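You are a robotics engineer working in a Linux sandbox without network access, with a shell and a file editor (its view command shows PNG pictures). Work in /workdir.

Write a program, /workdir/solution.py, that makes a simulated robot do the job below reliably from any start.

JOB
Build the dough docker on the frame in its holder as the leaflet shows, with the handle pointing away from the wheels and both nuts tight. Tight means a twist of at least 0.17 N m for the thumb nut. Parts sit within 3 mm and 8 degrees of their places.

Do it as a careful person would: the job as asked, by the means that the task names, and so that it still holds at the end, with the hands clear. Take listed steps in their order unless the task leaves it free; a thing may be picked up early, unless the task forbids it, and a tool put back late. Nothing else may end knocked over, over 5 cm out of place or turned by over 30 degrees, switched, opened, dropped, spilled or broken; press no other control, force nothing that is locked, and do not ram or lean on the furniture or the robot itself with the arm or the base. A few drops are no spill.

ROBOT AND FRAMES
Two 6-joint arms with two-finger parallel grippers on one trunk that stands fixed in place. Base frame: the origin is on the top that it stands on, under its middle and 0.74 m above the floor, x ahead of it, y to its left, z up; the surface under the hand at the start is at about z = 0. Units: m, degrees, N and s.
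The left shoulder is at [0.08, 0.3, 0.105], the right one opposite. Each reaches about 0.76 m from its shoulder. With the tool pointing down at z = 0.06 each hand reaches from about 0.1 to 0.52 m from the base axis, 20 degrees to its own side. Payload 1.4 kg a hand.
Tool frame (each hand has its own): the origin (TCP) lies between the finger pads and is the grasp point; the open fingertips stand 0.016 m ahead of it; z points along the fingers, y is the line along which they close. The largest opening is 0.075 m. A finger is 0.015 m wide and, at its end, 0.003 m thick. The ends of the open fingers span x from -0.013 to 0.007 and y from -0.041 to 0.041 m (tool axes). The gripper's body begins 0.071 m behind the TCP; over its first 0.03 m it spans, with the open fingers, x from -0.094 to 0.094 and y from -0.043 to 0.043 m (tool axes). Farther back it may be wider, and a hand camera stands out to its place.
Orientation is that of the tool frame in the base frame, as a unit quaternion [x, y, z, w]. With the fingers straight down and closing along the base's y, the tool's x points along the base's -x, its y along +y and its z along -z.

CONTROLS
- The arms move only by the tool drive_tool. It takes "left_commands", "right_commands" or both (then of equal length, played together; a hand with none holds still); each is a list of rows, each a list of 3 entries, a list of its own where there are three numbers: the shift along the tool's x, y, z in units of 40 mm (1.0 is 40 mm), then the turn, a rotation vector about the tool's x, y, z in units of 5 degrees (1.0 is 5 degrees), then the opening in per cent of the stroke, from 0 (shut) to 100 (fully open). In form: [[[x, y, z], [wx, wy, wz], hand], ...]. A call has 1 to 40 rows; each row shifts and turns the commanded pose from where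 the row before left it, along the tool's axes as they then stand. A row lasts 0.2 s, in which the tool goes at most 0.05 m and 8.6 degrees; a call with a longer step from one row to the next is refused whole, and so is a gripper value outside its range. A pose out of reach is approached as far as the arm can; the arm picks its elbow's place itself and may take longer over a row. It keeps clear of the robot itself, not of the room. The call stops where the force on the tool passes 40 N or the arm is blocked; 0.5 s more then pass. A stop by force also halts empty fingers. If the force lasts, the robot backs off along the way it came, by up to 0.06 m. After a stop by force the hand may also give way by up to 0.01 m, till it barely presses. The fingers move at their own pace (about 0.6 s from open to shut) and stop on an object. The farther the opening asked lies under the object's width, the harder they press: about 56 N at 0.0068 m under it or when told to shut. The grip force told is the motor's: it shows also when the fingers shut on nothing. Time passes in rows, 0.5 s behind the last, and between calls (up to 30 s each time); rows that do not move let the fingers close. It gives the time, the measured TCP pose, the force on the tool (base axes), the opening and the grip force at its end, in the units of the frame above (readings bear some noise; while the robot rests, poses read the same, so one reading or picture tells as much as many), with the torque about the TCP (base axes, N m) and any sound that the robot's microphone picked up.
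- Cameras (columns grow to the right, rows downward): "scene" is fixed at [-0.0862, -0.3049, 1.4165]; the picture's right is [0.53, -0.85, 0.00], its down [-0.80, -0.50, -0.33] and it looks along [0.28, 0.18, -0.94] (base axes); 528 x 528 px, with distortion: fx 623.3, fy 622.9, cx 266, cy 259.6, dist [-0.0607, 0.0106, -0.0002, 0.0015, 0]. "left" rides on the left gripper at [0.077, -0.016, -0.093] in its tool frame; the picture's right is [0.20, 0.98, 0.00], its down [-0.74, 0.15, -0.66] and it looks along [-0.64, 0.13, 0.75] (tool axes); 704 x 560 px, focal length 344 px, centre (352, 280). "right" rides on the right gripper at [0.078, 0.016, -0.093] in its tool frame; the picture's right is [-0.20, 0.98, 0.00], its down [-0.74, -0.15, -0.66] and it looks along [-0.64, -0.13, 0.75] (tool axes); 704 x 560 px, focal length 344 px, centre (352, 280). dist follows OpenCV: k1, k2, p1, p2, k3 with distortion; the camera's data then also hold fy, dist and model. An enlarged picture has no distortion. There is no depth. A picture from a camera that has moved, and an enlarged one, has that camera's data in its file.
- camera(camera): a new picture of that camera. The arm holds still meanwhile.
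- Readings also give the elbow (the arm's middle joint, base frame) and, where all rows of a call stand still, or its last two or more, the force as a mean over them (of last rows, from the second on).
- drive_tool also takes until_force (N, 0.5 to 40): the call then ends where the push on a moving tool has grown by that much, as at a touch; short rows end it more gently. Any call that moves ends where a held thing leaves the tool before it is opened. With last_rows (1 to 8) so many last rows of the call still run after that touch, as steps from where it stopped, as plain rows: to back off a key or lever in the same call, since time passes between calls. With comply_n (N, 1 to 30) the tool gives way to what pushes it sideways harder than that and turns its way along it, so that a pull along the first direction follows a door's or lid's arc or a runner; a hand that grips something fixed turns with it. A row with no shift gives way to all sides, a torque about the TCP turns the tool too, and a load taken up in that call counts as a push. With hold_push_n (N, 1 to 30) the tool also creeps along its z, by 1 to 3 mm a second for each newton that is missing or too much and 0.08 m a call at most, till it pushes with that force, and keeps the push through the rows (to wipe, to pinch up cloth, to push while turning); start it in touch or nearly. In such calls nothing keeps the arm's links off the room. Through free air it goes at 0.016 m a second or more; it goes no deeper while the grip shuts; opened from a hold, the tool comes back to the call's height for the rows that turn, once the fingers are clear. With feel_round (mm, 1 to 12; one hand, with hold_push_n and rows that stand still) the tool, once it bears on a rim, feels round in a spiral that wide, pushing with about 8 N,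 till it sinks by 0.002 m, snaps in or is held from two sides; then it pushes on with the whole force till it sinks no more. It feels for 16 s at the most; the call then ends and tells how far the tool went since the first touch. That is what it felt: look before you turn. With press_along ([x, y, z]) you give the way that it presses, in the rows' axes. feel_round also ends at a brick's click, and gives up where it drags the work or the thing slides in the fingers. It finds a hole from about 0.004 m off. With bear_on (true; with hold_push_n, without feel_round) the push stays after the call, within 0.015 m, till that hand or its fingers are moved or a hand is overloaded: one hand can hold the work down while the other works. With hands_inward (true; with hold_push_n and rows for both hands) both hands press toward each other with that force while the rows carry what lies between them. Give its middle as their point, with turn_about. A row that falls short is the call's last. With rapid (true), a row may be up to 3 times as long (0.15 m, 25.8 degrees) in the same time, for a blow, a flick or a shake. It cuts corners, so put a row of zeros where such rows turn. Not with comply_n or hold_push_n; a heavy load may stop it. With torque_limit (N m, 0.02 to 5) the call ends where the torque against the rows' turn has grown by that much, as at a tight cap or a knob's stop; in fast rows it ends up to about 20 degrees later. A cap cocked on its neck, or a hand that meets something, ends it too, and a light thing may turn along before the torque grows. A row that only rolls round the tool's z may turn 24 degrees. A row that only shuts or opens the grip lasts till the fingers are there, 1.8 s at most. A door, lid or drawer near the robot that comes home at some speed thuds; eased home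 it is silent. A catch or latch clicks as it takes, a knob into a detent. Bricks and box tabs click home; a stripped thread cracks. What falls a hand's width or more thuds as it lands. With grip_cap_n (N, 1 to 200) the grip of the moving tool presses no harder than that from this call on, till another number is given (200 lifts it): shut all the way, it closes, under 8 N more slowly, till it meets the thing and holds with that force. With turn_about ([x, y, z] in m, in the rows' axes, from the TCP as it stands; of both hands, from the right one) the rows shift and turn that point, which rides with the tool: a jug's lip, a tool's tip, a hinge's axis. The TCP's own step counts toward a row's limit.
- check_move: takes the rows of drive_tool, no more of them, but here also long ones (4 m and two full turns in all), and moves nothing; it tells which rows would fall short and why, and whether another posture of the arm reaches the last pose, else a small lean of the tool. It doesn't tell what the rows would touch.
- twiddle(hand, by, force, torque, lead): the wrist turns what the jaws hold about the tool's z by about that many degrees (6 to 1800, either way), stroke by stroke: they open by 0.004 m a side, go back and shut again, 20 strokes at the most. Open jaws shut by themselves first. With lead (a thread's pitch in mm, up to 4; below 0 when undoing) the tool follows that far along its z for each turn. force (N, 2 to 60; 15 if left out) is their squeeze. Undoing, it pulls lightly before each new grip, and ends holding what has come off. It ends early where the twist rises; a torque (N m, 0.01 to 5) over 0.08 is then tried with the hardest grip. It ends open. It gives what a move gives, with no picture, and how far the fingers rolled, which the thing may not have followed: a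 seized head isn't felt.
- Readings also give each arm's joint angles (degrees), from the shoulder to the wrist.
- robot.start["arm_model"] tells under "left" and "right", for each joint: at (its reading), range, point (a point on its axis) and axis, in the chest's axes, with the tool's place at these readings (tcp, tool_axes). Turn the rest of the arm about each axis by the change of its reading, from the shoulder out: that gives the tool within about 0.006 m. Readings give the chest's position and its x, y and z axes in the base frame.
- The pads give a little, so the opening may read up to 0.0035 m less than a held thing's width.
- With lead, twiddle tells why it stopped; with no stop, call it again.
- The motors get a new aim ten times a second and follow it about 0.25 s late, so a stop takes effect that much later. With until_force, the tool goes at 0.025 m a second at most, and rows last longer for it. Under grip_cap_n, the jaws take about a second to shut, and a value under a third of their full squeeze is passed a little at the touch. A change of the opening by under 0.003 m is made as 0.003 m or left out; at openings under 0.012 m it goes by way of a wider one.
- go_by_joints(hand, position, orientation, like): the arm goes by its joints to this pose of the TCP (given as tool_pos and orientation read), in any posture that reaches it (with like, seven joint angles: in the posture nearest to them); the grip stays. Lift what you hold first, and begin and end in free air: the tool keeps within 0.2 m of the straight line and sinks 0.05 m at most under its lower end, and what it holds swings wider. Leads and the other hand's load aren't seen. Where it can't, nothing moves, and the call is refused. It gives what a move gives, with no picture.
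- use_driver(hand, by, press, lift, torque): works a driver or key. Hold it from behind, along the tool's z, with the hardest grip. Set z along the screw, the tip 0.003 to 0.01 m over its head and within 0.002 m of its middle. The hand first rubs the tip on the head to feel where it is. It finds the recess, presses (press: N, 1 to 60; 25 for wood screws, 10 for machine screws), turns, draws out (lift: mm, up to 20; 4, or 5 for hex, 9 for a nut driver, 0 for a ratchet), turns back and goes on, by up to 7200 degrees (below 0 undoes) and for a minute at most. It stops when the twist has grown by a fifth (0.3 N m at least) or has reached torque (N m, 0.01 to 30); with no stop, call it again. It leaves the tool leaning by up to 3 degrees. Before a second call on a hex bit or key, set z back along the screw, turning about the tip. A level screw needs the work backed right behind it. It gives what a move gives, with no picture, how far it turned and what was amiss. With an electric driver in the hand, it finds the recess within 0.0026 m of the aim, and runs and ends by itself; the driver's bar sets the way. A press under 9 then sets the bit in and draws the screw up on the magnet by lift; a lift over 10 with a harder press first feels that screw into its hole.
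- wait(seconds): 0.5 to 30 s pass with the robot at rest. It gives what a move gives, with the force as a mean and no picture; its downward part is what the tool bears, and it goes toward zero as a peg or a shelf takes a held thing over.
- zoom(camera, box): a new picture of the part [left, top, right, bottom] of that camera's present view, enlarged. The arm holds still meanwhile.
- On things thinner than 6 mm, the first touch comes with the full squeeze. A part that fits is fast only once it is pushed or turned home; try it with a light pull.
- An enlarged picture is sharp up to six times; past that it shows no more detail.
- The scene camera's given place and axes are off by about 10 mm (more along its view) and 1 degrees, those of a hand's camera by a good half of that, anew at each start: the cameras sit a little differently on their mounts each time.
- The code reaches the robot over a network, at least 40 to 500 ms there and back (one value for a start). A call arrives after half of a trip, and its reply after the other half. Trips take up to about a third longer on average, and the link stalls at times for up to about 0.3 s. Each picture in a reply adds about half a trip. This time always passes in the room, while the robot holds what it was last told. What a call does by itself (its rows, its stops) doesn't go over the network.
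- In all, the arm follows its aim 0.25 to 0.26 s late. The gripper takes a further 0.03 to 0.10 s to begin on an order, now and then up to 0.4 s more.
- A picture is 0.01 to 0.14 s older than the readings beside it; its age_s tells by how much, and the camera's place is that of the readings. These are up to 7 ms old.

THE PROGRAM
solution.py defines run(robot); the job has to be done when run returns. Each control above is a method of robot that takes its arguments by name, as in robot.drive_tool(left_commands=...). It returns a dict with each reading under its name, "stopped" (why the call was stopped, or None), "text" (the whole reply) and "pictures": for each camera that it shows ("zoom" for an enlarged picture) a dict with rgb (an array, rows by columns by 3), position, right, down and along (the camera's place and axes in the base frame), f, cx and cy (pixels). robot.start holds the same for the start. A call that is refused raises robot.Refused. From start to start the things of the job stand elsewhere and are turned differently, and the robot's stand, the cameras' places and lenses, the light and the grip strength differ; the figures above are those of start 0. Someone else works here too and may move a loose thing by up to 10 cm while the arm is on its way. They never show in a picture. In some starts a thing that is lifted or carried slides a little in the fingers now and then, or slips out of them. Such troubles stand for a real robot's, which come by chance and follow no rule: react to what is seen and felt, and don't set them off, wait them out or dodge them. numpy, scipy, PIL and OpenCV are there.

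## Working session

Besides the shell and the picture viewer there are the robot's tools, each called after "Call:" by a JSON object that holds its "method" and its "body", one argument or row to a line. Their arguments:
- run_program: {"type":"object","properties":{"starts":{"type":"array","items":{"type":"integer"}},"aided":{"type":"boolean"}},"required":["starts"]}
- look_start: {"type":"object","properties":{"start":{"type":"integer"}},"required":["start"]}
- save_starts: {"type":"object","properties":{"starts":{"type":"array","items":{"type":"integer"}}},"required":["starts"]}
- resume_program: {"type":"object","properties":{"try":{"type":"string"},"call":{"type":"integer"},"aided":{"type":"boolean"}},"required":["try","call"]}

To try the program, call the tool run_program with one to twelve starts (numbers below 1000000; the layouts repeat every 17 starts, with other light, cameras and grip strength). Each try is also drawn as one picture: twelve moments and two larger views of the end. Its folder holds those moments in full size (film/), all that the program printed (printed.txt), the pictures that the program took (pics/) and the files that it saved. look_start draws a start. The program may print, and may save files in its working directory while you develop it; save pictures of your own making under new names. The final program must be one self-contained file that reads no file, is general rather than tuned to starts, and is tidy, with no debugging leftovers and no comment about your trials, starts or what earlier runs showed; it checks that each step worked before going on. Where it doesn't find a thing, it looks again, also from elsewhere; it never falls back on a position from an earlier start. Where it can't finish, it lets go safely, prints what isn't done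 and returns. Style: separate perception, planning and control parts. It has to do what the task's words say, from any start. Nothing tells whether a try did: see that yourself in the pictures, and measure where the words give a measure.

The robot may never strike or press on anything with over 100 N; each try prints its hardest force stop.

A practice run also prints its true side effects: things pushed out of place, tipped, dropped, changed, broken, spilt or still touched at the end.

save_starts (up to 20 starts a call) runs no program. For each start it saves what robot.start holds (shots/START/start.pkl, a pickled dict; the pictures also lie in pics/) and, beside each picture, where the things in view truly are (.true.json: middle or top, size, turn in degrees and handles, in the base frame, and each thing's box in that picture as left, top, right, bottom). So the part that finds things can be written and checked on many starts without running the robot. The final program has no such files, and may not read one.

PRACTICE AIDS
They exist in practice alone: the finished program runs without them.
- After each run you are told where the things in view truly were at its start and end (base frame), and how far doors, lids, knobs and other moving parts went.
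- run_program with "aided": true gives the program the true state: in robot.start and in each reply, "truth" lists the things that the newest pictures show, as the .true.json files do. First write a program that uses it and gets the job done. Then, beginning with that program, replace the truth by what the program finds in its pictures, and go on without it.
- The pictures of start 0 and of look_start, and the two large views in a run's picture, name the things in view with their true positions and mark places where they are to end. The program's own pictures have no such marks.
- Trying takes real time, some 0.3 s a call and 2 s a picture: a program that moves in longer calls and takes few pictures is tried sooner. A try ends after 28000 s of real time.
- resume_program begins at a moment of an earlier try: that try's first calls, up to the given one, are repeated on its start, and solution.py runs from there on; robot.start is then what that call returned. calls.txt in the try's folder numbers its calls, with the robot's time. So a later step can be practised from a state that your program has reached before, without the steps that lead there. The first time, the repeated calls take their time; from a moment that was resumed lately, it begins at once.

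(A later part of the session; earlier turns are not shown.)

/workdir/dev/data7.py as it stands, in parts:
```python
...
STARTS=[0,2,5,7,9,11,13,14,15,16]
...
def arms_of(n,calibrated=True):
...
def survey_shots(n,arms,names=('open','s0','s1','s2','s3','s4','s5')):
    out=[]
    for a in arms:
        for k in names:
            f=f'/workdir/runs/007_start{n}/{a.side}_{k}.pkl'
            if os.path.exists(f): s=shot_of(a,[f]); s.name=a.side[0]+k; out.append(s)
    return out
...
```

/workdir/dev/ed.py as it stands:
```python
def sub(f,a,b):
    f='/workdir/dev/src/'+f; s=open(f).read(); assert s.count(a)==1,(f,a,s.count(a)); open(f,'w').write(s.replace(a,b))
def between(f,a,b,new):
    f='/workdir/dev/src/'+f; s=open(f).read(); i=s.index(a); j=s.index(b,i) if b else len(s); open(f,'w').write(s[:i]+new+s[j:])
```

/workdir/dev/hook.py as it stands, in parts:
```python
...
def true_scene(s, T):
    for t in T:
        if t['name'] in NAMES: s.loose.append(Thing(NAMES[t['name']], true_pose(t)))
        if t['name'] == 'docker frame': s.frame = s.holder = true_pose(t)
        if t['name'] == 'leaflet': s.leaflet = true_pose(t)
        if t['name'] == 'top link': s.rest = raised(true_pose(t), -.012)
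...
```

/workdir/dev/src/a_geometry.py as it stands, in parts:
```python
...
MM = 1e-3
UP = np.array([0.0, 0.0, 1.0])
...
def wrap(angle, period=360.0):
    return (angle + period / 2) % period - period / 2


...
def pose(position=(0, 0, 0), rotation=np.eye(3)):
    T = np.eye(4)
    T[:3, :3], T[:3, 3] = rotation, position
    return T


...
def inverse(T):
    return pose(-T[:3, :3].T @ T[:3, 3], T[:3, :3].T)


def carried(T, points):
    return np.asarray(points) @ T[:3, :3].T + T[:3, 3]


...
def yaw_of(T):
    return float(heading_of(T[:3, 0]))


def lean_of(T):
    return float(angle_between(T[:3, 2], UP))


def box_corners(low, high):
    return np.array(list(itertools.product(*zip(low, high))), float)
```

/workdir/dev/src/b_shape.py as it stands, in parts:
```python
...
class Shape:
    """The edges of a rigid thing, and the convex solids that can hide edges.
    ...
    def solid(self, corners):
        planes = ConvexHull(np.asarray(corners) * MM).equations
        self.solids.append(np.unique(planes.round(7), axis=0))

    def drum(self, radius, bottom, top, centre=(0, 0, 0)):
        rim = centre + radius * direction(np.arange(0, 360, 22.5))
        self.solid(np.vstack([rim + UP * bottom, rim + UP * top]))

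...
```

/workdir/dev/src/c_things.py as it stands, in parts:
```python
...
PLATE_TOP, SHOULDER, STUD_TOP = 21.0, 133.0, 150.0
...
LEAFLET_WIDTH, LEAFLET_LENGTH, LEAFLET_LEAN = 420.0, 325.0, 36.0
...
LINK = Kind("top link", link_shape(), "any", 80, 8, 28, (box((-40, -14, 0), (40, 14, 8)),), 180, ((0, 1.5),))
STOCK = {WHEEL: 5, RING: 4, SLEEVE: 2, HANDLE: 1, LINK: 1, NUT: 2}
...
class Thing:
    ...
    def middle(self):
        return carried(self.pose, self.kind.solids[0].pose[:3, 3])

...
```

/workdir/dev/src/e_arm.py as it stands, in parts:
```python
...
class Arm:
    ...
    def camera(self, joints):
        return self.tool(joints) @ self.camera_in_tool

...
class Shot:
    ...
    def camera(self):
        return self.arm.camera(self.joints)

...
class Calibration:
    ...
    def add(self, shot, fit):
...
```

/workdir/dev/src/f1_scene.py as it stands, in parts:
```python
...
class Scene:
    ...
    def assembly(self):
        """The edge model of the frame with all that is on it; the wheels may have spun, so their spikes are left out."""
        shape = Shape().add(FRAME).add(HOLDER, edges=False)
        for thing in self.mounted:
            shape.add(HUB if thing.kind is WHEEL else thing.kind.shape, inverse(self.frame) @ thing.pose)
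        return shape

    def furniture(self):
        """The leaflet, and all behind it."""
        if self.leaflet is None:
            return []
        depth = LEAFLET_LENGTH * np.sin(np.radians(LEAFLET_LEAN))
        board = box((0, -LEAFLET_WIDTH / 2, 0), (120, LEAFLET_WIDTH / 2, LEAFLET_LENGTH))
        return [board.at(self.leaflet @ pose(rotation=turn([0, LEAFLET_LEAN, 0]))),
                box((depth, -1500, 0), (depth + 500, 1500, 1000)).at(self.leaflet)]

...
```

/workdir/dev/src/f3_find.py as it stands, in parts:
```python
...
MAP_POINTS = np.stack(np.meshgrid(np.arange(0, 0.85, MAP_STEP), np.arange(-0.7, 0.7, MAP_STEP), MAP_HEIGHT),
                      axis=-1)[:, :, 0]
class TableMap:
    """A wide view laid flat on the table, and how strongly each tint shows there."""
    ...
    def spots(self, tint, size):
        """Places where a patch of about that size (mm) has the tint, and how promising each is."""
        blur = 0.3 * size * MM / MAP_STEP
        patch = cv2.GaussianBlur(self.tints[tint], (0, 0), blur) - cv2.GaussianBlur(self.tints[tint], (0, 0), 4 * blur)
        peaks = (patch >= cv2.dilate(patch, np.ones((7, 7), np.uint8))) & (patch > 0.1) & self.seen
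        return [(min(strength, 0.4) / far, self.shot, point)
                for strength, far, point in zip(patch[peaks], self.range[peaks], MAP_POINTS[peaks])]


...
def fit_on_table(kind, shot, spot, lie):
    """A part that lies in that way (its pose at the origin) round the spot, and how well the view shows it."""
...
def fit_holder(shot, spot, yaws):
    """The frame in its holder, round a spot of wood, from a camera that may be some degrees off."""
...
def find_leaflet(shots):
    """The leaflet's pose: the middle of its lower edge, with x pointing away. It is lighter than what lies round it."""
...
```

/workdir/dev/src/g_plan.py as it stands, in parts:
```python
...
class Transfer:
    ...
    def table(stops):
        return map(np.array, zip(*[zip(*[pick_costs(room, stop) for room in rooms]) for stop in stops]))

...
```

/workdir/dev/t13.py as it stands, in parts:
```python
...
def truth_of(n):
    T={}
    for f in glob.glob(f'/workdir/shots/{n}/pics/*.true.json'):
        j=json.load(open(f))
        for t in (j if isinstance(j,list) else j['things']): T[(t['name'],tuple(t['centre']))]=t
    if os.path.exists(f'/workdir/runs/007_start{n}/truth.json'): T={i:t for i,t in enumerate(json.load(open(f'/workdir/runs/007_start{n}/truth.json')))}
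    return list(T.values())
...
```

```bash
cd /workdir/dev; python - <<'EOF'
from ed import *
sub('f3_find.py','''        return [(min(strength, 0.4) / far, self.shot, point)
                for strength, far, point in zip(patch[peaks], self.range[peaks], MAP_POINTS[peaks])]
''','''        return [(strength / (far + 0.15), self.shot, point)
                for strength, far, point in zip(patch[peaks], self.range[peaks], MAP_POINTS[peaks])]
''')
sub('f1_scene.py','''    def furniture(self):''','''    def cover(self):
        """What stands on the table and is no loose part, as solids that hide the table."""
        shape = Shape()
        shape.drum(75, 0, 300)
        if self.leaflet is not None:
            depth, height = LEAFLET_LENGTH * np.sin(np.radians(LEAFLET_LEAN)), LEAFLET_LENGTH * np.cos(np.radians(LEAFLET_LEAN))
            corners = [(x, side * (LEAFLET_WIDTH / 2 + 8), z) for side in (-1, 1) for x, z in ((-12, 0), (depth, 0), (depth - 12, height))]
            shape.solid(carried(self.leaflet, np.array(corners) * MM) / MM)
        if self.holder is not None:
            shape.solid(carried(self.holder, box_corners((-68, -43, 0), (68, 43, PLATE_TOP)) * MM) / MM)
            shape.add(self.assembly(), self.frame, edges=False)
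        return shape

    def furniture(self):''')
EOF
cat > t28.py <<'EOF'
from data7 import *
for n in STARTS:
    tr=true_scene(truth_of(n)); arms,holder=arms_of(n,False); S=survey_shots(n,arms); t=time.time()
    sc=Scene(); sc.leaflet=find_leaflet(S)[0]
    spots=sorted([x for s in S for x in TableMap(s,sc.cover()).spots('wood',100)],key=lambda x:-x[0])
    print('start',n,len(spots))
    for sc,s,p in spots[:5]:
        t=time.time(); f=fit_holder(s,p,range(0,180,15)); T=s.camera@f.pose
        print('   %.2f'%sc,s.name,p[:2],'sup %.2f n %d'%(f.support,f.count),(T-tr.holder)[:3,3]/MM,'yaw %.0f lean %.0f'%(wrap(yaw_of(T)-yaw_of(tr.holder)),lean_of(T)),'%.1fs'%(time.time()-t))
    for cal in (False,True):
        arms,holder=arms_of(n,cal); S=survey_shots(n,arms); t=time.time(); L,sc=find_leaflet(S)
        print('  leaflet',((inverse(tr.leaflet)@L)[:2,3]/MM,round(wrap(yaw_of(L)-yaw_of(tr.leaflet)),1)) if tr.leaflet is not None else (L[:2,3],yaw_of(L)),round(sc,1),'%.1fs'%(time.time()-t))
EOF
OMP_NUM_THREADS=1 python t28.py
```

```text
start 0 16
   0.92 ls5 [0.41 0.04] sup 0.76 n 302 [ -9.99   4.67 -19.08] yaw -0 lean 4 0.8s
   0.88 ls4 [ 0.41 -0.04] sup 0.72 n 424 [ -9.29  -4.8  -12.46] yaw -1 lean 4 0.8s
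   0.76 lopen [0.6 0.7] sup 0.28 n 372 [ 80.95 618.47   7.2 ] yaw 173 lean 2 0.8s
   0.75 rs5 [ 0.42 -0.06] sup 0.30 n 689 [ 36.   -46.87 -35.58] yaw -179 lean 7 0.8s
   0.58 rs3 [ 0.42 -0.08] sup 0.29 n 539 [ 23.02 -40.85 -62.8 ] yaw -170 lean 2 0.7s
  leaflet (array([30.38, -8.5 ]), 13.0) 9.7 0.4s
  leaflet (array([ 2.25, -1.  ]), -1.0) 20.3 0.3s
start 2 21
   0.92 ls4 [ 0.38 -0.02] sup 0.75 n 558 [ -4.29  11.35 -13.3 ] yaw -1 lean 2 0.8s
   0.80 rs3 [ 0.17 -0.11] sup 0.28 n 435 [-202.35  -30.35  -17.74] yaw 107 lean 14 0.6s
   0.80 ls5 [0.39 0.  ] sup 0.32 n 396 [-0.17 71.36 -4.28] yaw -7 lean 2 0.7s
   0.79 lopen [0.6  0.67] sup 0.32 n 330 [241.8  696.09  19.7 ] yaw -3 lean 5 0.8s
   0.75 ls5 [ 0.18 -0.1 ] sup 0.37 n 279 [-199.99  -97.37  -22.31] yaw 106 lean 17 0.8s
  leaflet (array([0.27, 8.93]), 6.0) 16.2 0.4s
  leaflet (array([ 6.25, -6.18]), 0.0) 27.2 0.4s
start 5 18
   0.94 ls5 [0.42 0.04] sup 0.70 n 293 [-1.09 13.22 -7.84] yaw -179 lean 2 0.8s
   0.80 ropen [ 0.44 -0.26] sup 0.39 n 372 [   1.85 -240.01   38.93] yaw 102 lean 12 0.8s
   0.77 rs1 [ 0.44 -0.26] sup 0.21 n 494 [   3.73 -284.16   27.66] yaw -85 lean 8 0.7s
   0.75 rs0 [ 0.44 -0.26] sup 0.18 n 748 [   9.82 -281.89   23.88] yaw -85 lean 2 0.7s
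   0.75 rs4 [ 0.43 -0.25] sup 0.32 n 624 [   9.77 -239.     14.19] yaw 82 lean 6 0.7s
  leaflet (array([9.54, 0.97]), 5.0) 17.1 0.4s
  leaflet (array([ 6.55, -2.89]), 1.0) 23.3 0.4s
start 7 17
   0.77 ls4 [ 0.42 -0.1 ] sup 0.72 n 461 [-10.22 -15.07   3.03] yaw -2 lean 3 0.7s
   0.63 lopen [0.6 0.7] sup 0.21 n 211 [105.96 683.29  68.2 ] yaw -136 lean 9 0.9s
   0.62 ls5 [ 0.19 -0.04] sup 0.30 n 335 [-238.44   19.54   -9.31] yaw 117 lean 10 0.7s
   0.57 rs5 [ 0.4  -0.08] sup 0.69 n 703 [ -1.72   4.96 -14.88] yaw 5 lean 3 1.0s
   0.56 ls5 [ 0.42 -0.02] sup 0.36 n 168 [-51.99  30.81  32.99] yaw 76 lean 16 0.8s
  leaflet (array([ 0.54, -0.07]), 4.0) 15.1 0.4s
  leaflet (array([ 0.58, -0.09]), 2.0) 26.1 0.4s
start 9 19
   0.94 ls5 [0.44 0.03] sup 0.69 n 326 [ 7.78 19.91  0.63] yaw -177 lean 1 0.8s
   0.80 ls3 [0.45 0.07] sup 0.66 n 151 [11.39 19.98 -9.02] yaw 3 lean 0 0.8s
   0.79 ls4 [ 0.43 -0.02] sup 0.65 n 255 [ 9.63 11.4  -5.43] yaw 3 lean 0 0.7s
   0.73 lopen [0.59 0.64] sup 0.30 n 468 [120.36 620.24  37.65] yaw 177 lean 3 0.8s
   0.64 rs4 [ 0.45 -0.17] sup 0.20 n 579 [  44.56 -107.41  -31.08] yaw 144 lean 9 0.9s
  leaflet (array([14.57,  8.3 ]), 1.0) 12.6 0.4s
  leaflet (array([ 7.55, -6.35]), 1.0) 22.3 0.4s
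start 11 12
   0.89 rs5 [ 0.45 -0.06] sup 0.77 n 648 [ 4.84 -4.88  1.7 ] yaw -0 lean 0 0.8s
   0.87 ls4 [0.42 0.  ] sup 0.71 n 450 [-13.07  12.2  -15.27] yaw -2 lean 4 0.8s
   0.80 ls5 [0.42 0.02] sup 0.63 n 189 [  1.55  12.04 -18.66] yaw -1 lean 3 0.9s
   0.76 rs3 [ 0.45 -0.09] sup 0.78 n 452 [  2.49  -6.21 -10.36] yaw 1 lean 1 0.9s
   0.71 rs5 [ 0.38 -0.08] sup 0.77 n 648 [ 4.86 -4.87  1.69] yaw -0 lean 0 0.7s
  leaflet (array([-13.1 ,   1.21]), -2.0) 15.4 0.4s
  leaflet (array([ 2.63, -9.68]), 0.0) 21.7 0.6s
start 13 11
   0.91 rs5 [ 0.47 -0.06] sup 0.74 n 485 [ 9.34 -7.04  5.81] yaw 1 lean 2 1.2s
   0.91 ls4 [ 0.44 -0.06] sup 0.77 n 344 [-16.99 -30.41  17.88] yaw -4 lean 4 1.1s
   0.73 rs3 [ 0.44 -0.1 ] sup 0.71 n 443 [ -3.77 -10.19 -19.6 ] yaw 2 lean 3 1.3s
   0.71 rs2 [ 0.62 -0.48] sup 0.16 n 630 [ 204.56 -422.35  -37.58] yaw -164 lean 8 1.2s
   0.71 rs1 [ 0.45 -0.11] sup 0.38 n 251 [  0.43 -10.54 -43.69] yaw 0 lean 6 0.9s
  leaflet (array([-22.61,  10.79]), -5.0) 13.1 0.4s
  leaflet (array([ 4.19, -6.95]), 2.0) 22.0 0.4s
start 14 19
   0.96 ls4 [ 0.39 -0.04] sup 0.78 n 381 [-0.32 -9.88  5.35] yaw -1 lean 2 0.9s
   0.79 ropen [ 0.39 -0.33] sup 0.28 n 455 [  47.3  -305.23  -12.42] yaw -135 lean 12 1.0s
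   0.73 lopen [0.51 0.57] sup 0.19 n 434 [176.37 657.88 -59.63] yaw 92 lean 4 0.8s
   0.73 rs4 [ 0.39 -0.32] sup 0.20 n 576 [  43.52 -271.75  -14.16] yaw -38 lean 20 0.9s
   0.70 rs1 [ 0.4  -0.34] sup 0.36 n 213 [  62.94 -301.36   -7.62] yaw 51 lean 16 0.8s
  leaflet (array([25.32, -4.49]), 7.0) 17.8 0.4s
  leaflet (array([3.32, 2.62]), 1.0) 21.7 0.4s
start 15 17
   0.92 ls3 [0.44 0.1 ] sup 0.73 n 458 [ -5.54 -17.9    7.84] yaw -1 lean 3 0.8s
   0.90 ls5 [0.4  0.06] sup 0.72 n 757 [-14.92 -17.22 -13.42] yaw -1 lean 4 1.0s
   0.73 rs5 [ 0.49 -0.08] sup 0.29 n 611 [  63.14 -161.28   -0.75] yaw -151 lean 5 1.0s
   0.70 lopen [0.46 0.13] sup 0.23 n 399 [46.48 87.   25.88] yaw 170 lean 19 0.8s
   0.69 ls1 [0.48 0.7 ] sup 0.27 n 608 [  9.63 541.47  64.95] yaw -176 lean 3 0.8s
  leaflet (array([0.59, 0.14]), 1.0) 13.9 0.4s
  leaflet (array([0.58, 0.12]), -1.0) 30.4 0.4s
start 16 18
   0.94 ls5 [0.44 0.02] sup 0.79 n 244 [2.23 2.73 0.08] yaw 1 lean 1 0.9s
   0.83 ls4 [ 0.43 -0.04] sup 0.72 n 301 [ 3.73 -0.37 -0.32] yaw 1 lean 1 0.9s
   0.77 lopen [0.6  0.65] sup 0.32 n 352 [ 86.   598.44  44.27] yaw 175 lean 4 1.0s
   0.72 ls3 [0.46 0.05] sup 0.73 n 100 [1.64 6.02 4.59] yaw 0 lean 4 0.9s
   0.57 ls1 [0.36 0.62] sup 0.24 n 534 [-52.92 665.86 -10.11] yaw 168 lean 16 0.8s
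  leaflet (array([10.,  4.]), 1.0) 22.5 0.5s
  leaflet (array([6.88, 0.25]), -1.0) 22.7 0.4s
```

```bash
cd /workdir/dev; cat > t29.py <<'EOF'
from data7 import *
import collections
stat=collections.defaultdict(list)
for n in STARTS:
    tr=true_scene(truth_of(n)); arms,holder=arms_of(n); S=survey_shots(n,arms); t=time.time()
    sc=Scene(); sc.holder=sc.frame=holder; sc.leaflet=find_leaflet(S)[0]; M=[TableMap(s,sc.cover()) for s in S]
    for kind in STOCK:
        spots=sorted([x for m in M for x in m.spots(kind.tint,min(kind.length,60))],key=lambda x:-x[0])
        T=[x for x in tr.loose if x.kind is kind]; got=collections.defaultdict(list)
        for rank,(score,s,p) in enumerate(spots[:12+4*STOCK[kind]]):
            th,sup=fit_on_table(kind,s,p,pose(UP*.012*(kind is LINK)))
            d=[np.linalg.norm((x.middle-th.middle)[:2]) for x in T]; i=int(np.argmin(d)) if d else 0
            if d and d[i]<.02: got[i].append('%d:%.2f(%.0f%s)'%(rank,sup,d[i]/MM,' y%.0f'%wrap(yaw_of(th.pose)-yaw_of(T[i].pose),kind.spin) if kind.spin>90 else '')); stat[kind.name,1].append(sup)
            else:
                stat[kind.name,0].append(sup)
                if sup>.4: print('   false',n,kind.name,s.name,rank,th.middle[:2],round(sup,2))
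        for i,x in enumerate(T):
            if not got[i] or max(float(g.split(':')[1][:4]) for g in got[i])<.6 or kind.spin>90: print(n,kind.name,x.middle[:2],got[i][:5])
    print(n,len(tr.loose),'%.0fs'%(time.time()-t))
for k,v in sorted(stat.items()): print(k,len(v),np.percentile(v,[0,10,50,90,100]))
EOF
OMP_NUM_THREADS=1 python t29.py
```

```text
   false 0 handle ls2 8 [0.3 0.6] 0.51
   false 0 handle ls0 11 [0.73 0.66] 0.42
0 handle [ 0.41 -0.14] ['0:0.80(3 y-1)', '1:0.73(1 y-0)', '2:0.26(5 y178)', '3:0.45(15 y8)', '4:0.74(4 y1)']
   false 0 top link ropen 2 [ 0.4  -0.13] 0.59
   false 0 top link rs4 3 [ 0.39 -0.17] 0.43
   false 0 top link rs5 6 [ 0.4  -0.13] 0.64
   false 0 top link rs1 7 [ 0.39 -0.13] 0.57
   false 0 top link ls2 8 [0.31 0.6 ] 0.57
   false 0 top link rs3 11 [ 0.4  -0.13] 0.44
   false 0 top link ls2 12 [0.38 0.6 ] 0.58
   false 0 top link ls4 15 [ 0.4  -0.11] 0.48
0 top link [ 0.34 -0.22] ['0:0.81(3 y1)', '1:0.83(1 y1)', '4:0.75(3 y0)', '5:0.75(1 y1)', '10:0.79(5 y1)']
0 15 14s
2 wheel [0.48 0.36] ['9:0.56(2)', '15:0.55(1)', '24:0.51(7)']
2 wheel [0.35 0.36] ['4:0.58(2)', '14:0.55(4)']
2 wheel [0.34 0.13] ['10:0.53(2)', '21:0.56(5)', '22:0.59(4)', '30:0.58(7)']
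2 wheel [0.13 0.1 ] ['2:0.57(4)', '5:0.56(3)', '27:0.57(8)']
2 sleeve [ 0.46 -0.01] ['17:0.36(20)']
   false 2 handle ls2 4 [0.62 0.59] 0.42
2 handle [ 0.19 -0.12] ['0:0.55(9 y3)', '1:0.73(3 y0)', '2:0.53(4 y3)', '3:0.61(5 y-1)', '6:0.64(2 y-1)']
   false 2 top link rs3 3 [ 0.19 -0.12] 0.6
   false 2 top link ls5 4 [ 0.19 -0.12] 0.51
   false 2 top link ls2 5 [0.35 0.56] 0.49
   false 2 top link rs5 6 [ 0.17 -0.12] 0.58
   false 2 top link ls4 7 [ 0.22 -0.11] 0.41
   false 2 top link rs2 10 [ 0.17 -0.15] 0.56
   false 2 top link rs4 13 [ 0.22 -0.11] 0.44
   false 2 top link lopen 15 [0.45 0.54] 0.54
2 top link [ 0.3  -0.27] ['0:0.85(1 y-1)', '1:0.81(3 y-1)', '2:0.81(4 y-1)', '11:0.71(5 y-0)']
2 15 13s
5 wheel [0.43 0.49] ['9:0.55(2)', '10:0.57(5)', '17:0.56(4)', '24:0.54(3)']
5 wheel [0.19 0.42] ['2:0.57(4)']
   false 5 handle ls2 7 [0.36 0.6 ] 0.48
   false 5 handle ls0 11 [0.73 0.66] 0.42
   false 5 handle ls1 14 [0.53 0.67] 0.4
5 handle [ 0.43 -0.27] ['0:0.75(2 y0)', '1:0.75(4 y-0)', '2:0.78(2 y-0)', '3:0.76(5 y-1)', '4:0.75(2 y0)']
   false 5 top link ropen 0 [ 0.43 -0.27] 0.59
   false 5 top link rs0 3 [ 0.43 -0.27] 0.6
   false 5 top link rs3 4 [ 0.43 -0.26] 0.6
   false 5 top link rs1 5 [ 0.43 -0.27] 0.63
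   false 5 top link rs4 6 [ 0.44 -0.27] 0.51
   false 5 top link ls2 11 [0.36 0.6 ] 0.56
5 top link [ 0.34 -0.21] ['1:0.80(2 y-0)', '2:0.79(4 y1)', '7:0.71(1 y0)', '9:0.79(5 y-0)']
5 15 13s
7 wheel [ 0.33 -0.03] ['6:0.55(5)']
7 wheel [0.3  0.06] ['9:0.56(4)', '12:0.54(8)']
7 wheel [0.48 0.25] ['24:0.51(3)', '26:0.55(3)']
7 wheel [0.44 0.42] []
7 sleeve [ 0.53 -0.  ] ['8:0.38(10)']
7 handle [ 0.2  -0.03] ['0:0.75(9 y-1)', '1:0.32(3 y-2)', '5:0.47(3 y0)', '10:0.76(7 y1)']
   false 7 top link ls2 3 [0.37 0.56] 0.58
   false 7 top link rs4 6 [ 0.21 -0.03] 0.58
   false 7 top link ls4 7 [ 0.22 -0.02] 0.58
   false 7 top link ls2 10 [0.56 0.55] 0.53
   false 7 top link rs3 12 [ 0.18 -0.06] 0.44
   false 7 top link rs5 15 [ 0.2  -0.03] 0.48
7 top link [ 0.34 -0.27] ['0:0.85(2 y0)', '1:0.84(4 y-0)', '2:0.86(3 y0)', '5:0.80(2 y0)', '11:0.58(7 y-1)']
7 15 13s
9 wheel [0.52 0.45] ['15:0.54(1)', '20:0.57(7)', '22:0.59(2)', '27:0.51(1)']
9 wheel [0.31 0.32] ['5:0.53(3)', '9:0.56(8)', '10:0.56(4)', '12:0.55(3)', '31:0.31(2)']
9 wheel [0.51 0.32] ['8:0.54(1)', '14:0.56(3)', '23:0.55(2)', '25:0.54(5)']
   false 9 handle ls2 8 [0.37 0.6 ] 0.44
   false 9 handle ls0 10 [0.71 0.67] 0.44
9 handle [ 0.44 -0.18] ['0:0.72(4 y0)', '1:0.68(4 y0)', '2:0.78(7 y-0)', '3:0.73(6 y0)', '4:0.67(5 y-0)']
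   false 9 top link ls2 5 [0.36 0.6 ] 0.57
   false 9 top link rs5 7 [ 0.43 -0.2 ] 0.56
   false 9 top link rs4 9 [ 0.42 -0.2 ] 0.59
   false 9 top link rs4 10 [ 0.42 -0.2 ] 0.59
   false 9 top link rs5 11 [ 0.43 -0.2 ] 0.56
   false 9 top link rs0 13 [ 0.46 -0.16] 0.47
9 top link [ 0.35 -0.22] ['0:0.80(3 y0)', '1:0.78(5 y1)', '2:0.80(5 y1)', '3:0.68(1 y0)', '6:0.76(13 y0)']
9 15 15s
11 wheel [0.27 0.23] ['7:0.49(3)', '14:0.53(6)', '15:0.58(6)', '19:0.54(4)']
11 wheel [0.12 0.07] ['1:0.51(4)', '13:0.44(3)', '23:0.58(11)']
11 wheel [0.34 0.16] ['6:0.57(3)', '17:0.54(4)', '18:0.56(7)', '25:0.31(2)', '27:0.59(9)']
11 sleeve [ 0.51 -0.3 ] []
11 handle [ 0.37 -0.1 ] ['0:0.77(9 y-0)', '1:0.77(6 y-1)', '2:0.70(4 y-1)', '4:0.76(1 y0)', '12:0.69(6 y-1)']
   false 11 top link rs5 0 [ 0.37 -0.09] 0.54
   false 11 top link rs4 1 [ 0.36 -0.09] 0.48
   false 11 top link rs4 6 [ 0.38 -0.12] 0.41
   false 11 top link rs3 9 [ 0.37 -0.15] 0.43
   false 11 top link ls4 14 [ 0.36 -0.08] 0.55
11 top link [ 0.54 -0.27] ['4:0.81(2 y1)', '8:0.81(3 y1)']
11 16 15s
13 wheel [0.23 0.1 ] ['4:0.52(2)', '17:0.56(19)', '21:0.40(3)', '23:0.52(5)']
13 wheel [0.13 0.04] ['2:0.50(4)', '9:0.54(7)', '27:0.55(6)']
   false 13 handle rs3 7 [ 0.47 -0.02] 0.43
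13 handle [ 0.67 -0.46] ['0:0.72(1 y-0)', '1:0.57(12 y0)']
   false 13 top link rs0 3 [ 0.67 -0.47] 0.55
   false 13 top link rs2 4 [ 0.66 -0.47] 0.54
13 top link [ 0.53 -0.26] ['0:0.79(3 y1)', '2:0.80(4 y1)', '10:0.59(2 y1)', '12:0.77(4 y2)']
13 15 13s
   false 14 handle ls2 6 [0.34 0.56] 0.46
14 handle [ 0.39 -0.32] ['0:0.78(1 y0)', '1:0.80(2 y-0)', '2:0.79(2 y-1)', '3:0.77(2 y0)', '4:0.67(2 y1)']
   false 14 top link ropen 1 [ 0.39 -0.33] 0.55
   false 14 top link rs0 4 [ 0.39 -0.32] 0.53
   false 14 top link ls2 5 [0.29 0.56] 0.52
   false 14 top link rs4 7 [ 0.38 -0.33] 0.54
   false 14 top link rs3 9 [ 0.37 -0.34] 0.6
   false 14 top link rs1 11 [ 0.38 -0.34] 0.62
   false 14 top link lopen 14 [0.48 0.53] 0.5
14 top link [ 0.3  -0.28] ['0:0.78(3 y1)', '2:0.72(2 y0)', '3:0.78(1 y-0)', '8:0.67(1 y-1)', '10:0.73(5 y-0)']
14 15 16s
15 wheel [0.51 0.3 ] ['21:0.57(4)', '28:0.55(4)']
15 wheel [0.17 0.22] ['3:0.55(3)', '14:0.56(5)']
15 wheel [0.33 0.57] []
   false 15 handle ls0 9 [0.65 0.82] 0.43
15 handle [ 0.5 -0.1] ['0:0.72(2 y2)', '1:0.70(7 y0)', '2:0.75(2 y1)', '3:0.71(1 y0)', '5:0.25(18 y-177)']
   false 15 top link ropen 0 [ 0.49 -0.1 ] 0.45
   false 15 top link rs0 2 [ 0.5  -0.13] 0.43
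   false 15 top link rs1 4 [ 0.49 -0.1 ] 0.5
   false 15 top link rs5 8 [ 0.48 -0.09] 0.5
   false 15 top link rs3 12 [ 0.48 -0.1 ] 0.57
   false 15 top link lopen 14 [0.64 0.75] 0.52
   false 15 top link rs5 15 [0.06 0.35] 0.43
15 top link [ 0.34 -0.12] ['1:0.78(3 y1)', '6:0.80(4 y1)']
15 15 15s
   false 16 wheel ls4 28 [ 0.35 -0.19] 0.41
16 wheel [0.58 0.37] ['20:0.58(1)', '24:0.57(5)', '27:0.58(3)']
   false 16 handle ls2 5 [0.35 0.66] 0.4
16 handle [ 0.53 -0.03] ['1:0.67(7 y1)', '6:0.12(9 y-5)', '11:0.14(2 y-4)', '14:0.67(2 y-0)']
   false 16 top link ls2 3 [0.32 0.6 ] 0.59
   false 16 top link rs5 14 [ 0.54 -0.06] 0.52
16 top link [ 0.35 -0.21] ['0:0.78(3 y1)', '1:0.81(4 y1)', '2:0.79(2 y1)', '4:0.69(2 y-0)']
16 15 17s
('handle', 0) 103 [0.07 0.19 0.32 0.4  0.51]
('handle', 1) 50 [0.12 0.31 0.72 0.78 0.8 ]
('sleeve', 0) 140 [0.08 0.16 0.25 0.33 0.38]
('sleeve', 1) 60 [0.27 0.61 0.74 0.8  0.84]
('spacer ring', 1) 183 [0.33 0.61 0.7  0.75 0.8 ]
('thumb nut', 1) 87 [0.23 0.6  0.71 0.77 0.8 ]
('top link', 0) 119 [0.12 0.16 0.36 0.58 0.64]
('top link', 1) 41 [0.48 0.68 0.79 0.83 0.86]
('wheel', 0) 158 [0.03 0.11 0.18 0.29 0.41]
('wheel', 1) 162 [0.31 0.51 0.58 0.62 0.67]
```

```bash
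cd /workdir; grep -n "def mount" -A48 runs/011_start0/solution.py | cut -c1-200; cut -c1-200 runs/010_start0/log.txt | sed -n 18,75p; cut -c1-200 runs/011_start0/log.txt | head -70
```

```text
1071:def mount_costs(room, step):
1072-    """For each grip, the best pose of the seated part and its cost."""
1073-    kind = step.kind
1074-    poses, costs = grips(kind)
1075-    seats = room.scene.frame @ step.seat @ spins(kind.spin if kind.spin > 90 else 0)
1076-    left, worst = free_descent(room, step, (seats[None] @ poses[:, None]).reshape(-1, 4, 4))
1077-    cost = (worst + (left / 0.035) ** 2).reshape(len(poses), -1)
1078-    return seats[cost.argmin(1)], cost.min(1) + costs / 2
1079-
1080-
1081-def spare_places(room, kind):
1082-    """Clear places on the table, in reach of both arms, where a part may be set down."""
1083-    grid = np.array([(x, y, 0.01) for x in np.arange(0.18, 0.43, 0.02) for y in np.arange(-0.4, 0.41, 0.02)])
1084-    clear = np.min([solid.distances(grid) for solid in room.fixed + room.things()], axis=0)
1085-    middle = kind.solids[0].pose[:3, 3] * (1, 1, 0)
1086-    places = []
1087-    for _ in range(6):
1088-        spot = grid[np.argmax(np.minimum(clear, 0.11) - 0.08 * np.abs(grid[:, 1]))] * (1, 1, 0)
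1089-        clear[np.linalg.norm(grid - spot, axis=1) < 0.1] = 0
1090-        places += [pose(spot) @ spin @ pose(-middle) for spin in spins(30 if kind.spin > 90 else 360)
1091-                   if kind.spin <= 90 or yaw_of(spin) % 360 < kind.spin]
1092-    solids = room.fixed + room.things()
1093-    return [T for T in places if gaps(part_balls(kind, T)[None], solids)[0] > 15 * MM]
1094-
1095-
1096-def plan_transfer(rooms, things, step):
1097-    """The next move of one of these parts: to its seat, or to where a grip for that can be had."""
1098-    poses = grips(step.kind)[0]
1099-    seats, mounting = map(np.array, zip(*[mount_costs(room, step) for room in rooms]))
1100-
1101-    def table(stops):
1102-        return map(np.array, zip(*[zip(*[pick_costs(room, stop) for room in rooms]) for stop in stops]))
1103-
1104-    def cheapest(total):
1105-        return np.unravel_index(total.argmin(), total.shape), total.min()
1106-
1107-    picks, picking = table(things)
1108-    (i, a, k), cost = cheapest(picking + mounting)
1109-    best = Transfer(rooms[a].arm, things[i], poses[k], picks[i, a, k], seats[a, k], True, cost)
1110-    stops = [Thing(step.kind, T) for T in spare_places(rooms[0], step.kind)] if cost > REGRIP + mounting.min() else []
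1111-    if stops:
1112-        puts, putting = table(stops)
1113-        rest = (putting + mounting).min((1, 2))
1114-        hops = (putting[:, None] + putting[None]).min((2, 3)) + REGRIP
1115-        for _ in range(2):
1116-            rest = np.minimum(rest, (hops + rest).min(1))
1117-        (i, j, a, k), cost = cheapest(picking[:, None] + (putting + rest[:, None, None])[None] + REGRIP)
1118-        if cost < best.cost:
1119-            best = Transfer(rooms[a].arm, things[i], poses[k], picks[i, a, k], puts[j, a, k] @ inverse(poses[k]), False, cost)
  60    69 sight wheel 0.61 365 [ 0.42 -1.34  0.52] 0.07 est-true [ 0.42 -1.34  0.52] yaw -0.3 true tilt 0 est 0.1
  66    75 at pick [ 0.06 -0.4   0.67] [-1.7, 2.0, 0.5]
  67    77 gripped 34.0 21.6 th: 0.03
right_grip_force: 0.1
right_joint angles: [-39.1, -29.4, 0.0, 105.3, 68.2, 85.3, -8.6]
right_elbow: [-0.0252, -0.231, 0.335]
left joints allow a turn about the tool's z of: [120.0, -120.0]
chest position: [0.0001, -0.0, 0.1051]
chest axes: [[1.0, 0.0, 0.0], [0.0, 1.0, 0.0], [0.0, 0.0, 1.0]]
  69    78 held 0.66 342 [ 0.87  0.38 -0.88] [ 0.18 -0.11  0.19] [0.17 0.05 0.07 0.1  0.1  0.17] est-true [ 0.25 -1.84  0.86] yaw -0.3 true tilt 0 est 0.1
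  69    78 checkpoint held 69
  71    81 held 0.58 342 [-0.06 -0.02  0.01] [ 0.02 -0.01 -0.04] [0.26 0.08 0.11 0.16 0.15 0.26] est-true [ 0.91  0.07 -0.14] yaw 0.1 true tilt 1 est 0.6
  71    81 frame 0.66 369 [-0.95 -0.17 -0.75] [-0.05  0.04  0.03] est-true [ 0.55  0.2  -0.25] yaw 0.1 true tilt 0 est 0.1
  78    87 held 0.59 342 [0.02 0.01 0.  ] [ 0.01  0.01 -0.04] [0.27 0.08 0.11 0.16 0.15 0.26] est-true [ 0.99  1.24 -0.3 ] yaw 0.0 true tilt 0 est 0.5
  78    87 frame 0.69 427 [-0.08  0.45 -0.59] [-0.   -0.09  0.04] est-true [ 1.47  0.71 -0.09] yaw 0.1 true tilt 0 est 0.1
  85    92 held 0.59 342 [-0.08 -0.02  0.02] [-0.01 -0.02  0.03] [0.27 0.08 0.11 0.16 0.15 0.27] est-true [2.12 1.84 0.22] yaw 0.2 true tilt 0 est 0.2
  85    92 frame 0.68 417 [ 0.66  1.11 -0.54] [-0.09  0.01  0.16] est-true [ 2.13  1.45 -0.04] yaw 0.2 true tilt 0 est 0.1
  86    94 down 127.0 None [ 0.86 -0.29  3.37] 34.0 [1.4, -1.2, 2.4]
  87    95 down 117.0 None [ 0.74 -0.43 -0.77] 34.0 [0.9, -1.3, 1.7]
  88    97 down 82.0 None [-0.32 -1.01 -0.27] 34.0 [5.6, -2.9, 1.6]
  89    98 down 63.27 None [-0.59 -1.53  1.1 ] 34.0 [6.7, -3.8, 2.1]
  90    98 held 0.5 342 [-0.03 -0.02  0.02] [-0.09  0.05 -0.13] [0.26 0.08 0.11 0.16 0.16 0.26] est-true [ 1.12 -0.05  0.57] yaw 0.1 true tilt 0 est 0.1
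  90    98 frame 0.63 411 [ 0.06 -0.61 -0.21] [ 0.   -0.05 -0.  ] est-true [ 1.61 -0.32  0.29] yaw 0.1 true tilt 0 est 0.1
  91   100 released t_elbow: [-0.0252, -0.231, 0.335]
left joints allow a turn about the tool's z of: [120.0, -110.0]
chest position: [0.0001, -0.0, 0.1051]
chest axes: [[1.0, 0.0, 0.0], [0.0, 1.0, 0.0], [0.0, 0.0, 1.0]]
  93   102 ended est-true [1.51 0.33 0.  ] yaw 0.1 true tilt 0 est 0.0
  93   102 checkpoint ready 93
  93   102 PLAN spacer ring on the round post, 14 mm up left [0.31 0.31] 4/40 -30/40 0.8 True
  95   106 sight spacer ring 0.89 210 [-1.32  0.58  0.4 ] 0.7 est-true [-1.32  0.52  0.4 ] yaw 0.0 true tilt 0 est 0.7
 101   112 at pick [ 1.87 -0.7   1.42] [1.2, 2.1, 0.6]
 102   113 gripped 22.0 21.8 th: 0.03
right_grip_force: 0.1
right_joint angles: [-39.2, -29.5, 0.0, 105.4, 68.3, 85.3, -8.6]
right_elbow: [-0.0252, -0.231, 0.335]
left joints allow a turn about the tool's z of: [130.0, -130.0]
chest position: [0.0001, -0.0, 0.1051]
chest axes: [[1.0, 0.0, 0.0], [0.0, 1.0, 0.0], [0.0, 0.0, 1.0]]
 104   114 held 0.75 202 [ 0.64 -0.32 -0.97] [0.78 0.03 0.  ] [0.25 0.05 0.07 0.15 0.14 3.98] est-true [-0.99  0.67  0.53] yaw 0.0 true tilt 1 est 1.1
 104   114 checkpoint held 104
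 106   118 held 0.68 201 [ 0.14  0.06 -0.05] [ 0.   -0.02  0.  ] [0.38 0.08 0.11 0.24 0.21 3.98] est-true [0.84 0.8  0.38] yaw 0.0 true tilt 1 est 0.7
 106   118 frame 0.6 345 [-0.31  0.01 -0.36] [-0.31  0.08 -0.01] est-true [0.96 0.42 0.14] yaw 0.1 true tilt 0 est 0.3
 113   123 held 0.67 201 [ 0.04 -0.02 -0.03] [-0.02  0.04 -0.  ] [0.38 0.08 0.11 0.24 0.22 3.98] est-true [ 2.27  1.34 -0.6 ] yaw -0.0 true tilt 0 est 0.6
 113   123 frame 0.67 407 [1.01 0.79 0.11] [-0.16 -0.06  0.18] est-true [2.42 1.07 0.61] yaw 0.3 true tilt 0 est 0.2
 120   129 held 0.65 202 [ 0.16  0.02 -0.02] [ 0.03 -0.21 -0.  ] [0.38 0.08 0.11 0.23 0.22 3.98] est-true [1.66 0.16 0.51] yaw -0.0 true tilt 0 est 0.2
 120   129 frame 0.65 437 [ 0.21  0.08 -0.25] [-0.22  0.11  0.08] est-true [1.56 0.5  0.25] yaw 0.2 true tilt 0 est 0.2
 121   130 down 127.0 None [0.65 0.19 2.44] 22.0 [7.1, -5.3, 3.3]
 122   132 down 117.0 None [1.21 1.17 2.14] 22.0 [-1.2, 0.8, 0.1]
 123   134 down 82.0 None [1.07 0.88 6.21] 22.0 [0.1, -1.5, 0.9]
 124   134 held 0.36 155 [-0.68  0.02 -2.37] [ 0.05 16.07 -0.08] [0.55 0.11 0.03 0.25 0.24 3.98] est-true [ 2.15  0.25 -2.32] yaw 0.0 true tilt 1 est 15.1
 124   134 frame 0.66 416 [ 0.44  0.08 -0.23] [-0.07  0.01  0.36] est-true [1.92 0.42 0.27] yaw 0.4 true tilt 0 est 0.1
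 125   135 released t_elbow: [-0.0251, -0.23, 0.3351]
left joints allow a turn about the tool's z of: [120.0, -110.0]
chest position: [0.0001, -0.0, 0.1051]
chest axes: [[1.0, 0.0, 0.0], [0.0, 1.0, 0.0], [0.0, 0.0, 1.0]]
 127   137 ended est-true [1.51 0.33 0.  ] yaw -0.0 true tilt 0 est 0.0
 127   137 checkpoint ready 127
 160     0 PLAN spacer ring on the round post, 38 mm up left [0.41 0.39] 20/35 -30/35 0.1 True
 162   177 sight spacer ring 0.88 209 [-1.64  3.73  0.55] 0.9 est-true [-1.63  3.65  0.55] yaw 0.0 true tilt 0 est 0.9
 168   183 at pick [ 0.69  0.38 -0.09] [-2.2, -0.6, -0.9]
 169   184 gripped 21.6 21.5
 171   186 held 0.77 197 [ 0.35 -0.12 -1.21] [ 0.85 -0.02 -0.  ] [0.24 0.06 0.09 0.16 0.14 3.98] est-true [-1.22  1.16  0.72] yaw 0.0 true tilt 1 est 1.0
 171   186 checkpoint held 171
 173   189 held 0.67 197 [ 0.27 -0.01 -0.12] [-0.15 -0.08 -0.  ] [0.38 0.09 0.14 0.26 0.23 3.98] est-true [ 1.5   0.86 -0.53] yaw -0.0 true tilt 0 est 0.3
 173   189 frame 0.68 387 [-0.28  0.31 -0.55] [-0.08  0.01 -0.09] est-true [ 1.2   0.65 -0.05] yaw -0.0 true tilt 0 est 0.1
 180   195 held 0.68 197 [-0.16  0.    0.06] [ 0.07  0.05 -0.  ] [0.37 0.08 0.14 0.26 0.23 3.98] est-true [1.08 0.27 0.36] yaw -0.0 true tilt 0 est 0.1
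 180   195 frame 0.63 445 [ 0.02  0.19 -0.34] [-0.06 -0.08 -0.11] est-true [1.52 0.44 0.16] yaw -0.0 true tilt 0 est 0.1
 187   201 held 0.63 197 [ 0.18  0.02 -0.08] [0.03 0.03 0.  ] [0.37 0.08 0.14 0.26 0.23 3.98] est-true [ 2.41  1.41 -0.37] yaw -0.0 true tilt 0 est 0.3
 187   201 frame 0.56 455 [0.88 1.02 1.97] [-0.51  0.31  0.3 ] est-true [1.97 1.63 2.48] yaw 0.4 true tilt 0 est 0.6
 188   202 down 127.0 None [-0.16  0.05  1.14] 21.6 [4.2, -3.3, 3.5]
 189   204 down 117.0 None [-0.14 -0.85 -0.47] 21.6 [-2.6, 2.0, -1.2]
 190   205 down 82.0 None [1.23 0.45 1.46] 21.6 [2.0, -2.2, 2.2]
 191   207 down 67.06 None [ 0.78 -0.56  3.12] 21.6 [0.7, -0.9, 1.1]
 192   207 held 0.51 200 [ 1.03  0.23 -0.38] [ 0.05 -0.13 -0.  ] [0.38 0.09 0.16 0.28 0.34 3.98] est-true [ 3.09 -0.77 -0.41] yaw -0.0 true tilt 0 est 0.3
 192   207 frame 0.59 362 [ 0.54  0.   -0.39] [-0.08 -0.02  0.16] est-true [2.02 0.31 0.11] yaw 0.2 true tilt 0 est 0.1
 193   208 released []
 195   210 ended est-true [1.51 0.33 0.  ] yaw -0.0 true tilt 0 est 0.0
 195   210 checkpoint ready 195
 195   210 PLAN wheel on the round post, 48 mm up left [0.23 0.19] -33/30 -30/30 0.1 True
 197   213 sight wheel 0.69 378 [ 0.38 -1.18  0.5 ] 0.07 est-true [ 0.38 -1.17  0.5 ] yaw 0.0 true tilt 0 est 0.1
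 203   218 at pick [ 6.4  -3.89 47.4 ] [0.7, -1.8, 0.8]
 204   221 gripped 0.0 43.1
 206   222 held 0.0 0 [ 0. -0. -0.] [0. 0. 0.] [2.   2.   2.   3.98 3.98 3.98] est-true [-0.29 -2.01  1.27] yaw 0.0 true tilt 0 est 0.0
 206   222 checkpoint held 206
Traceback (most recent call last):
  File "solution.py", line 1498, in run
    try: experiment(job, state)
         ~~~~~~~~~~^^^^^^^^^^^^
  File "solution.py", line 1513, in experiment
    job.do(step); checkpoint(job, 'ready')
    ~~~~~~^^^^^^
  File "solution.py", line 1413, in do
    return self.thread_on(hand, transfer, step)
           ~~~~~~~~~~~~~~^^^^^^^^^^^^^^^^^^^^^^
  File "solution.py", line 1365, in thread_on
    self.go(hand, tool_at(STUD_TOP + APPROACH))
    ~~~~~~~^^^^^^^^^^^^^^^^^^^^^^^^^^^^^^^^^^^^
  File "solution.py", line 1261, in go
    way = self.room(hand).route(hand.joints, hand.arm.joints_for(T), max(hand.opening, hand.asked), load)
  File "solution.py", line 984, in route
    if all(free(a, b, margin) for a, b in zip(way[:1] + way[-2:0:-1], way[1:2] + way[:1:-1])):
       ~~~^^^^^^^^^^^^^^^^^^^^^^^^^^^^^^^^^^^^^^^^^^^^^^^^^^^^^^^^^^^^^^^^^^^^^^^^^^^^^^^^^^^
  File "solution.py", line 984, in <genexpr>
    if all(free(a, b, margin) for a, b in zip(way[:1] + way[-2:0:-1], way[1:2] + way[:1:-1])):
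           ~~~~^^^^^^^^^^^^^^
  File "solution.py", line 972, in free
    joints = np.linspace(a, b, int(np.abs(b - a).max() / 1.5) + 3)
                               ~~~^^^^^^^^^^^^^^^^^^^^^^^^^^^
ValueError: cannot convert float NaN to integer
```

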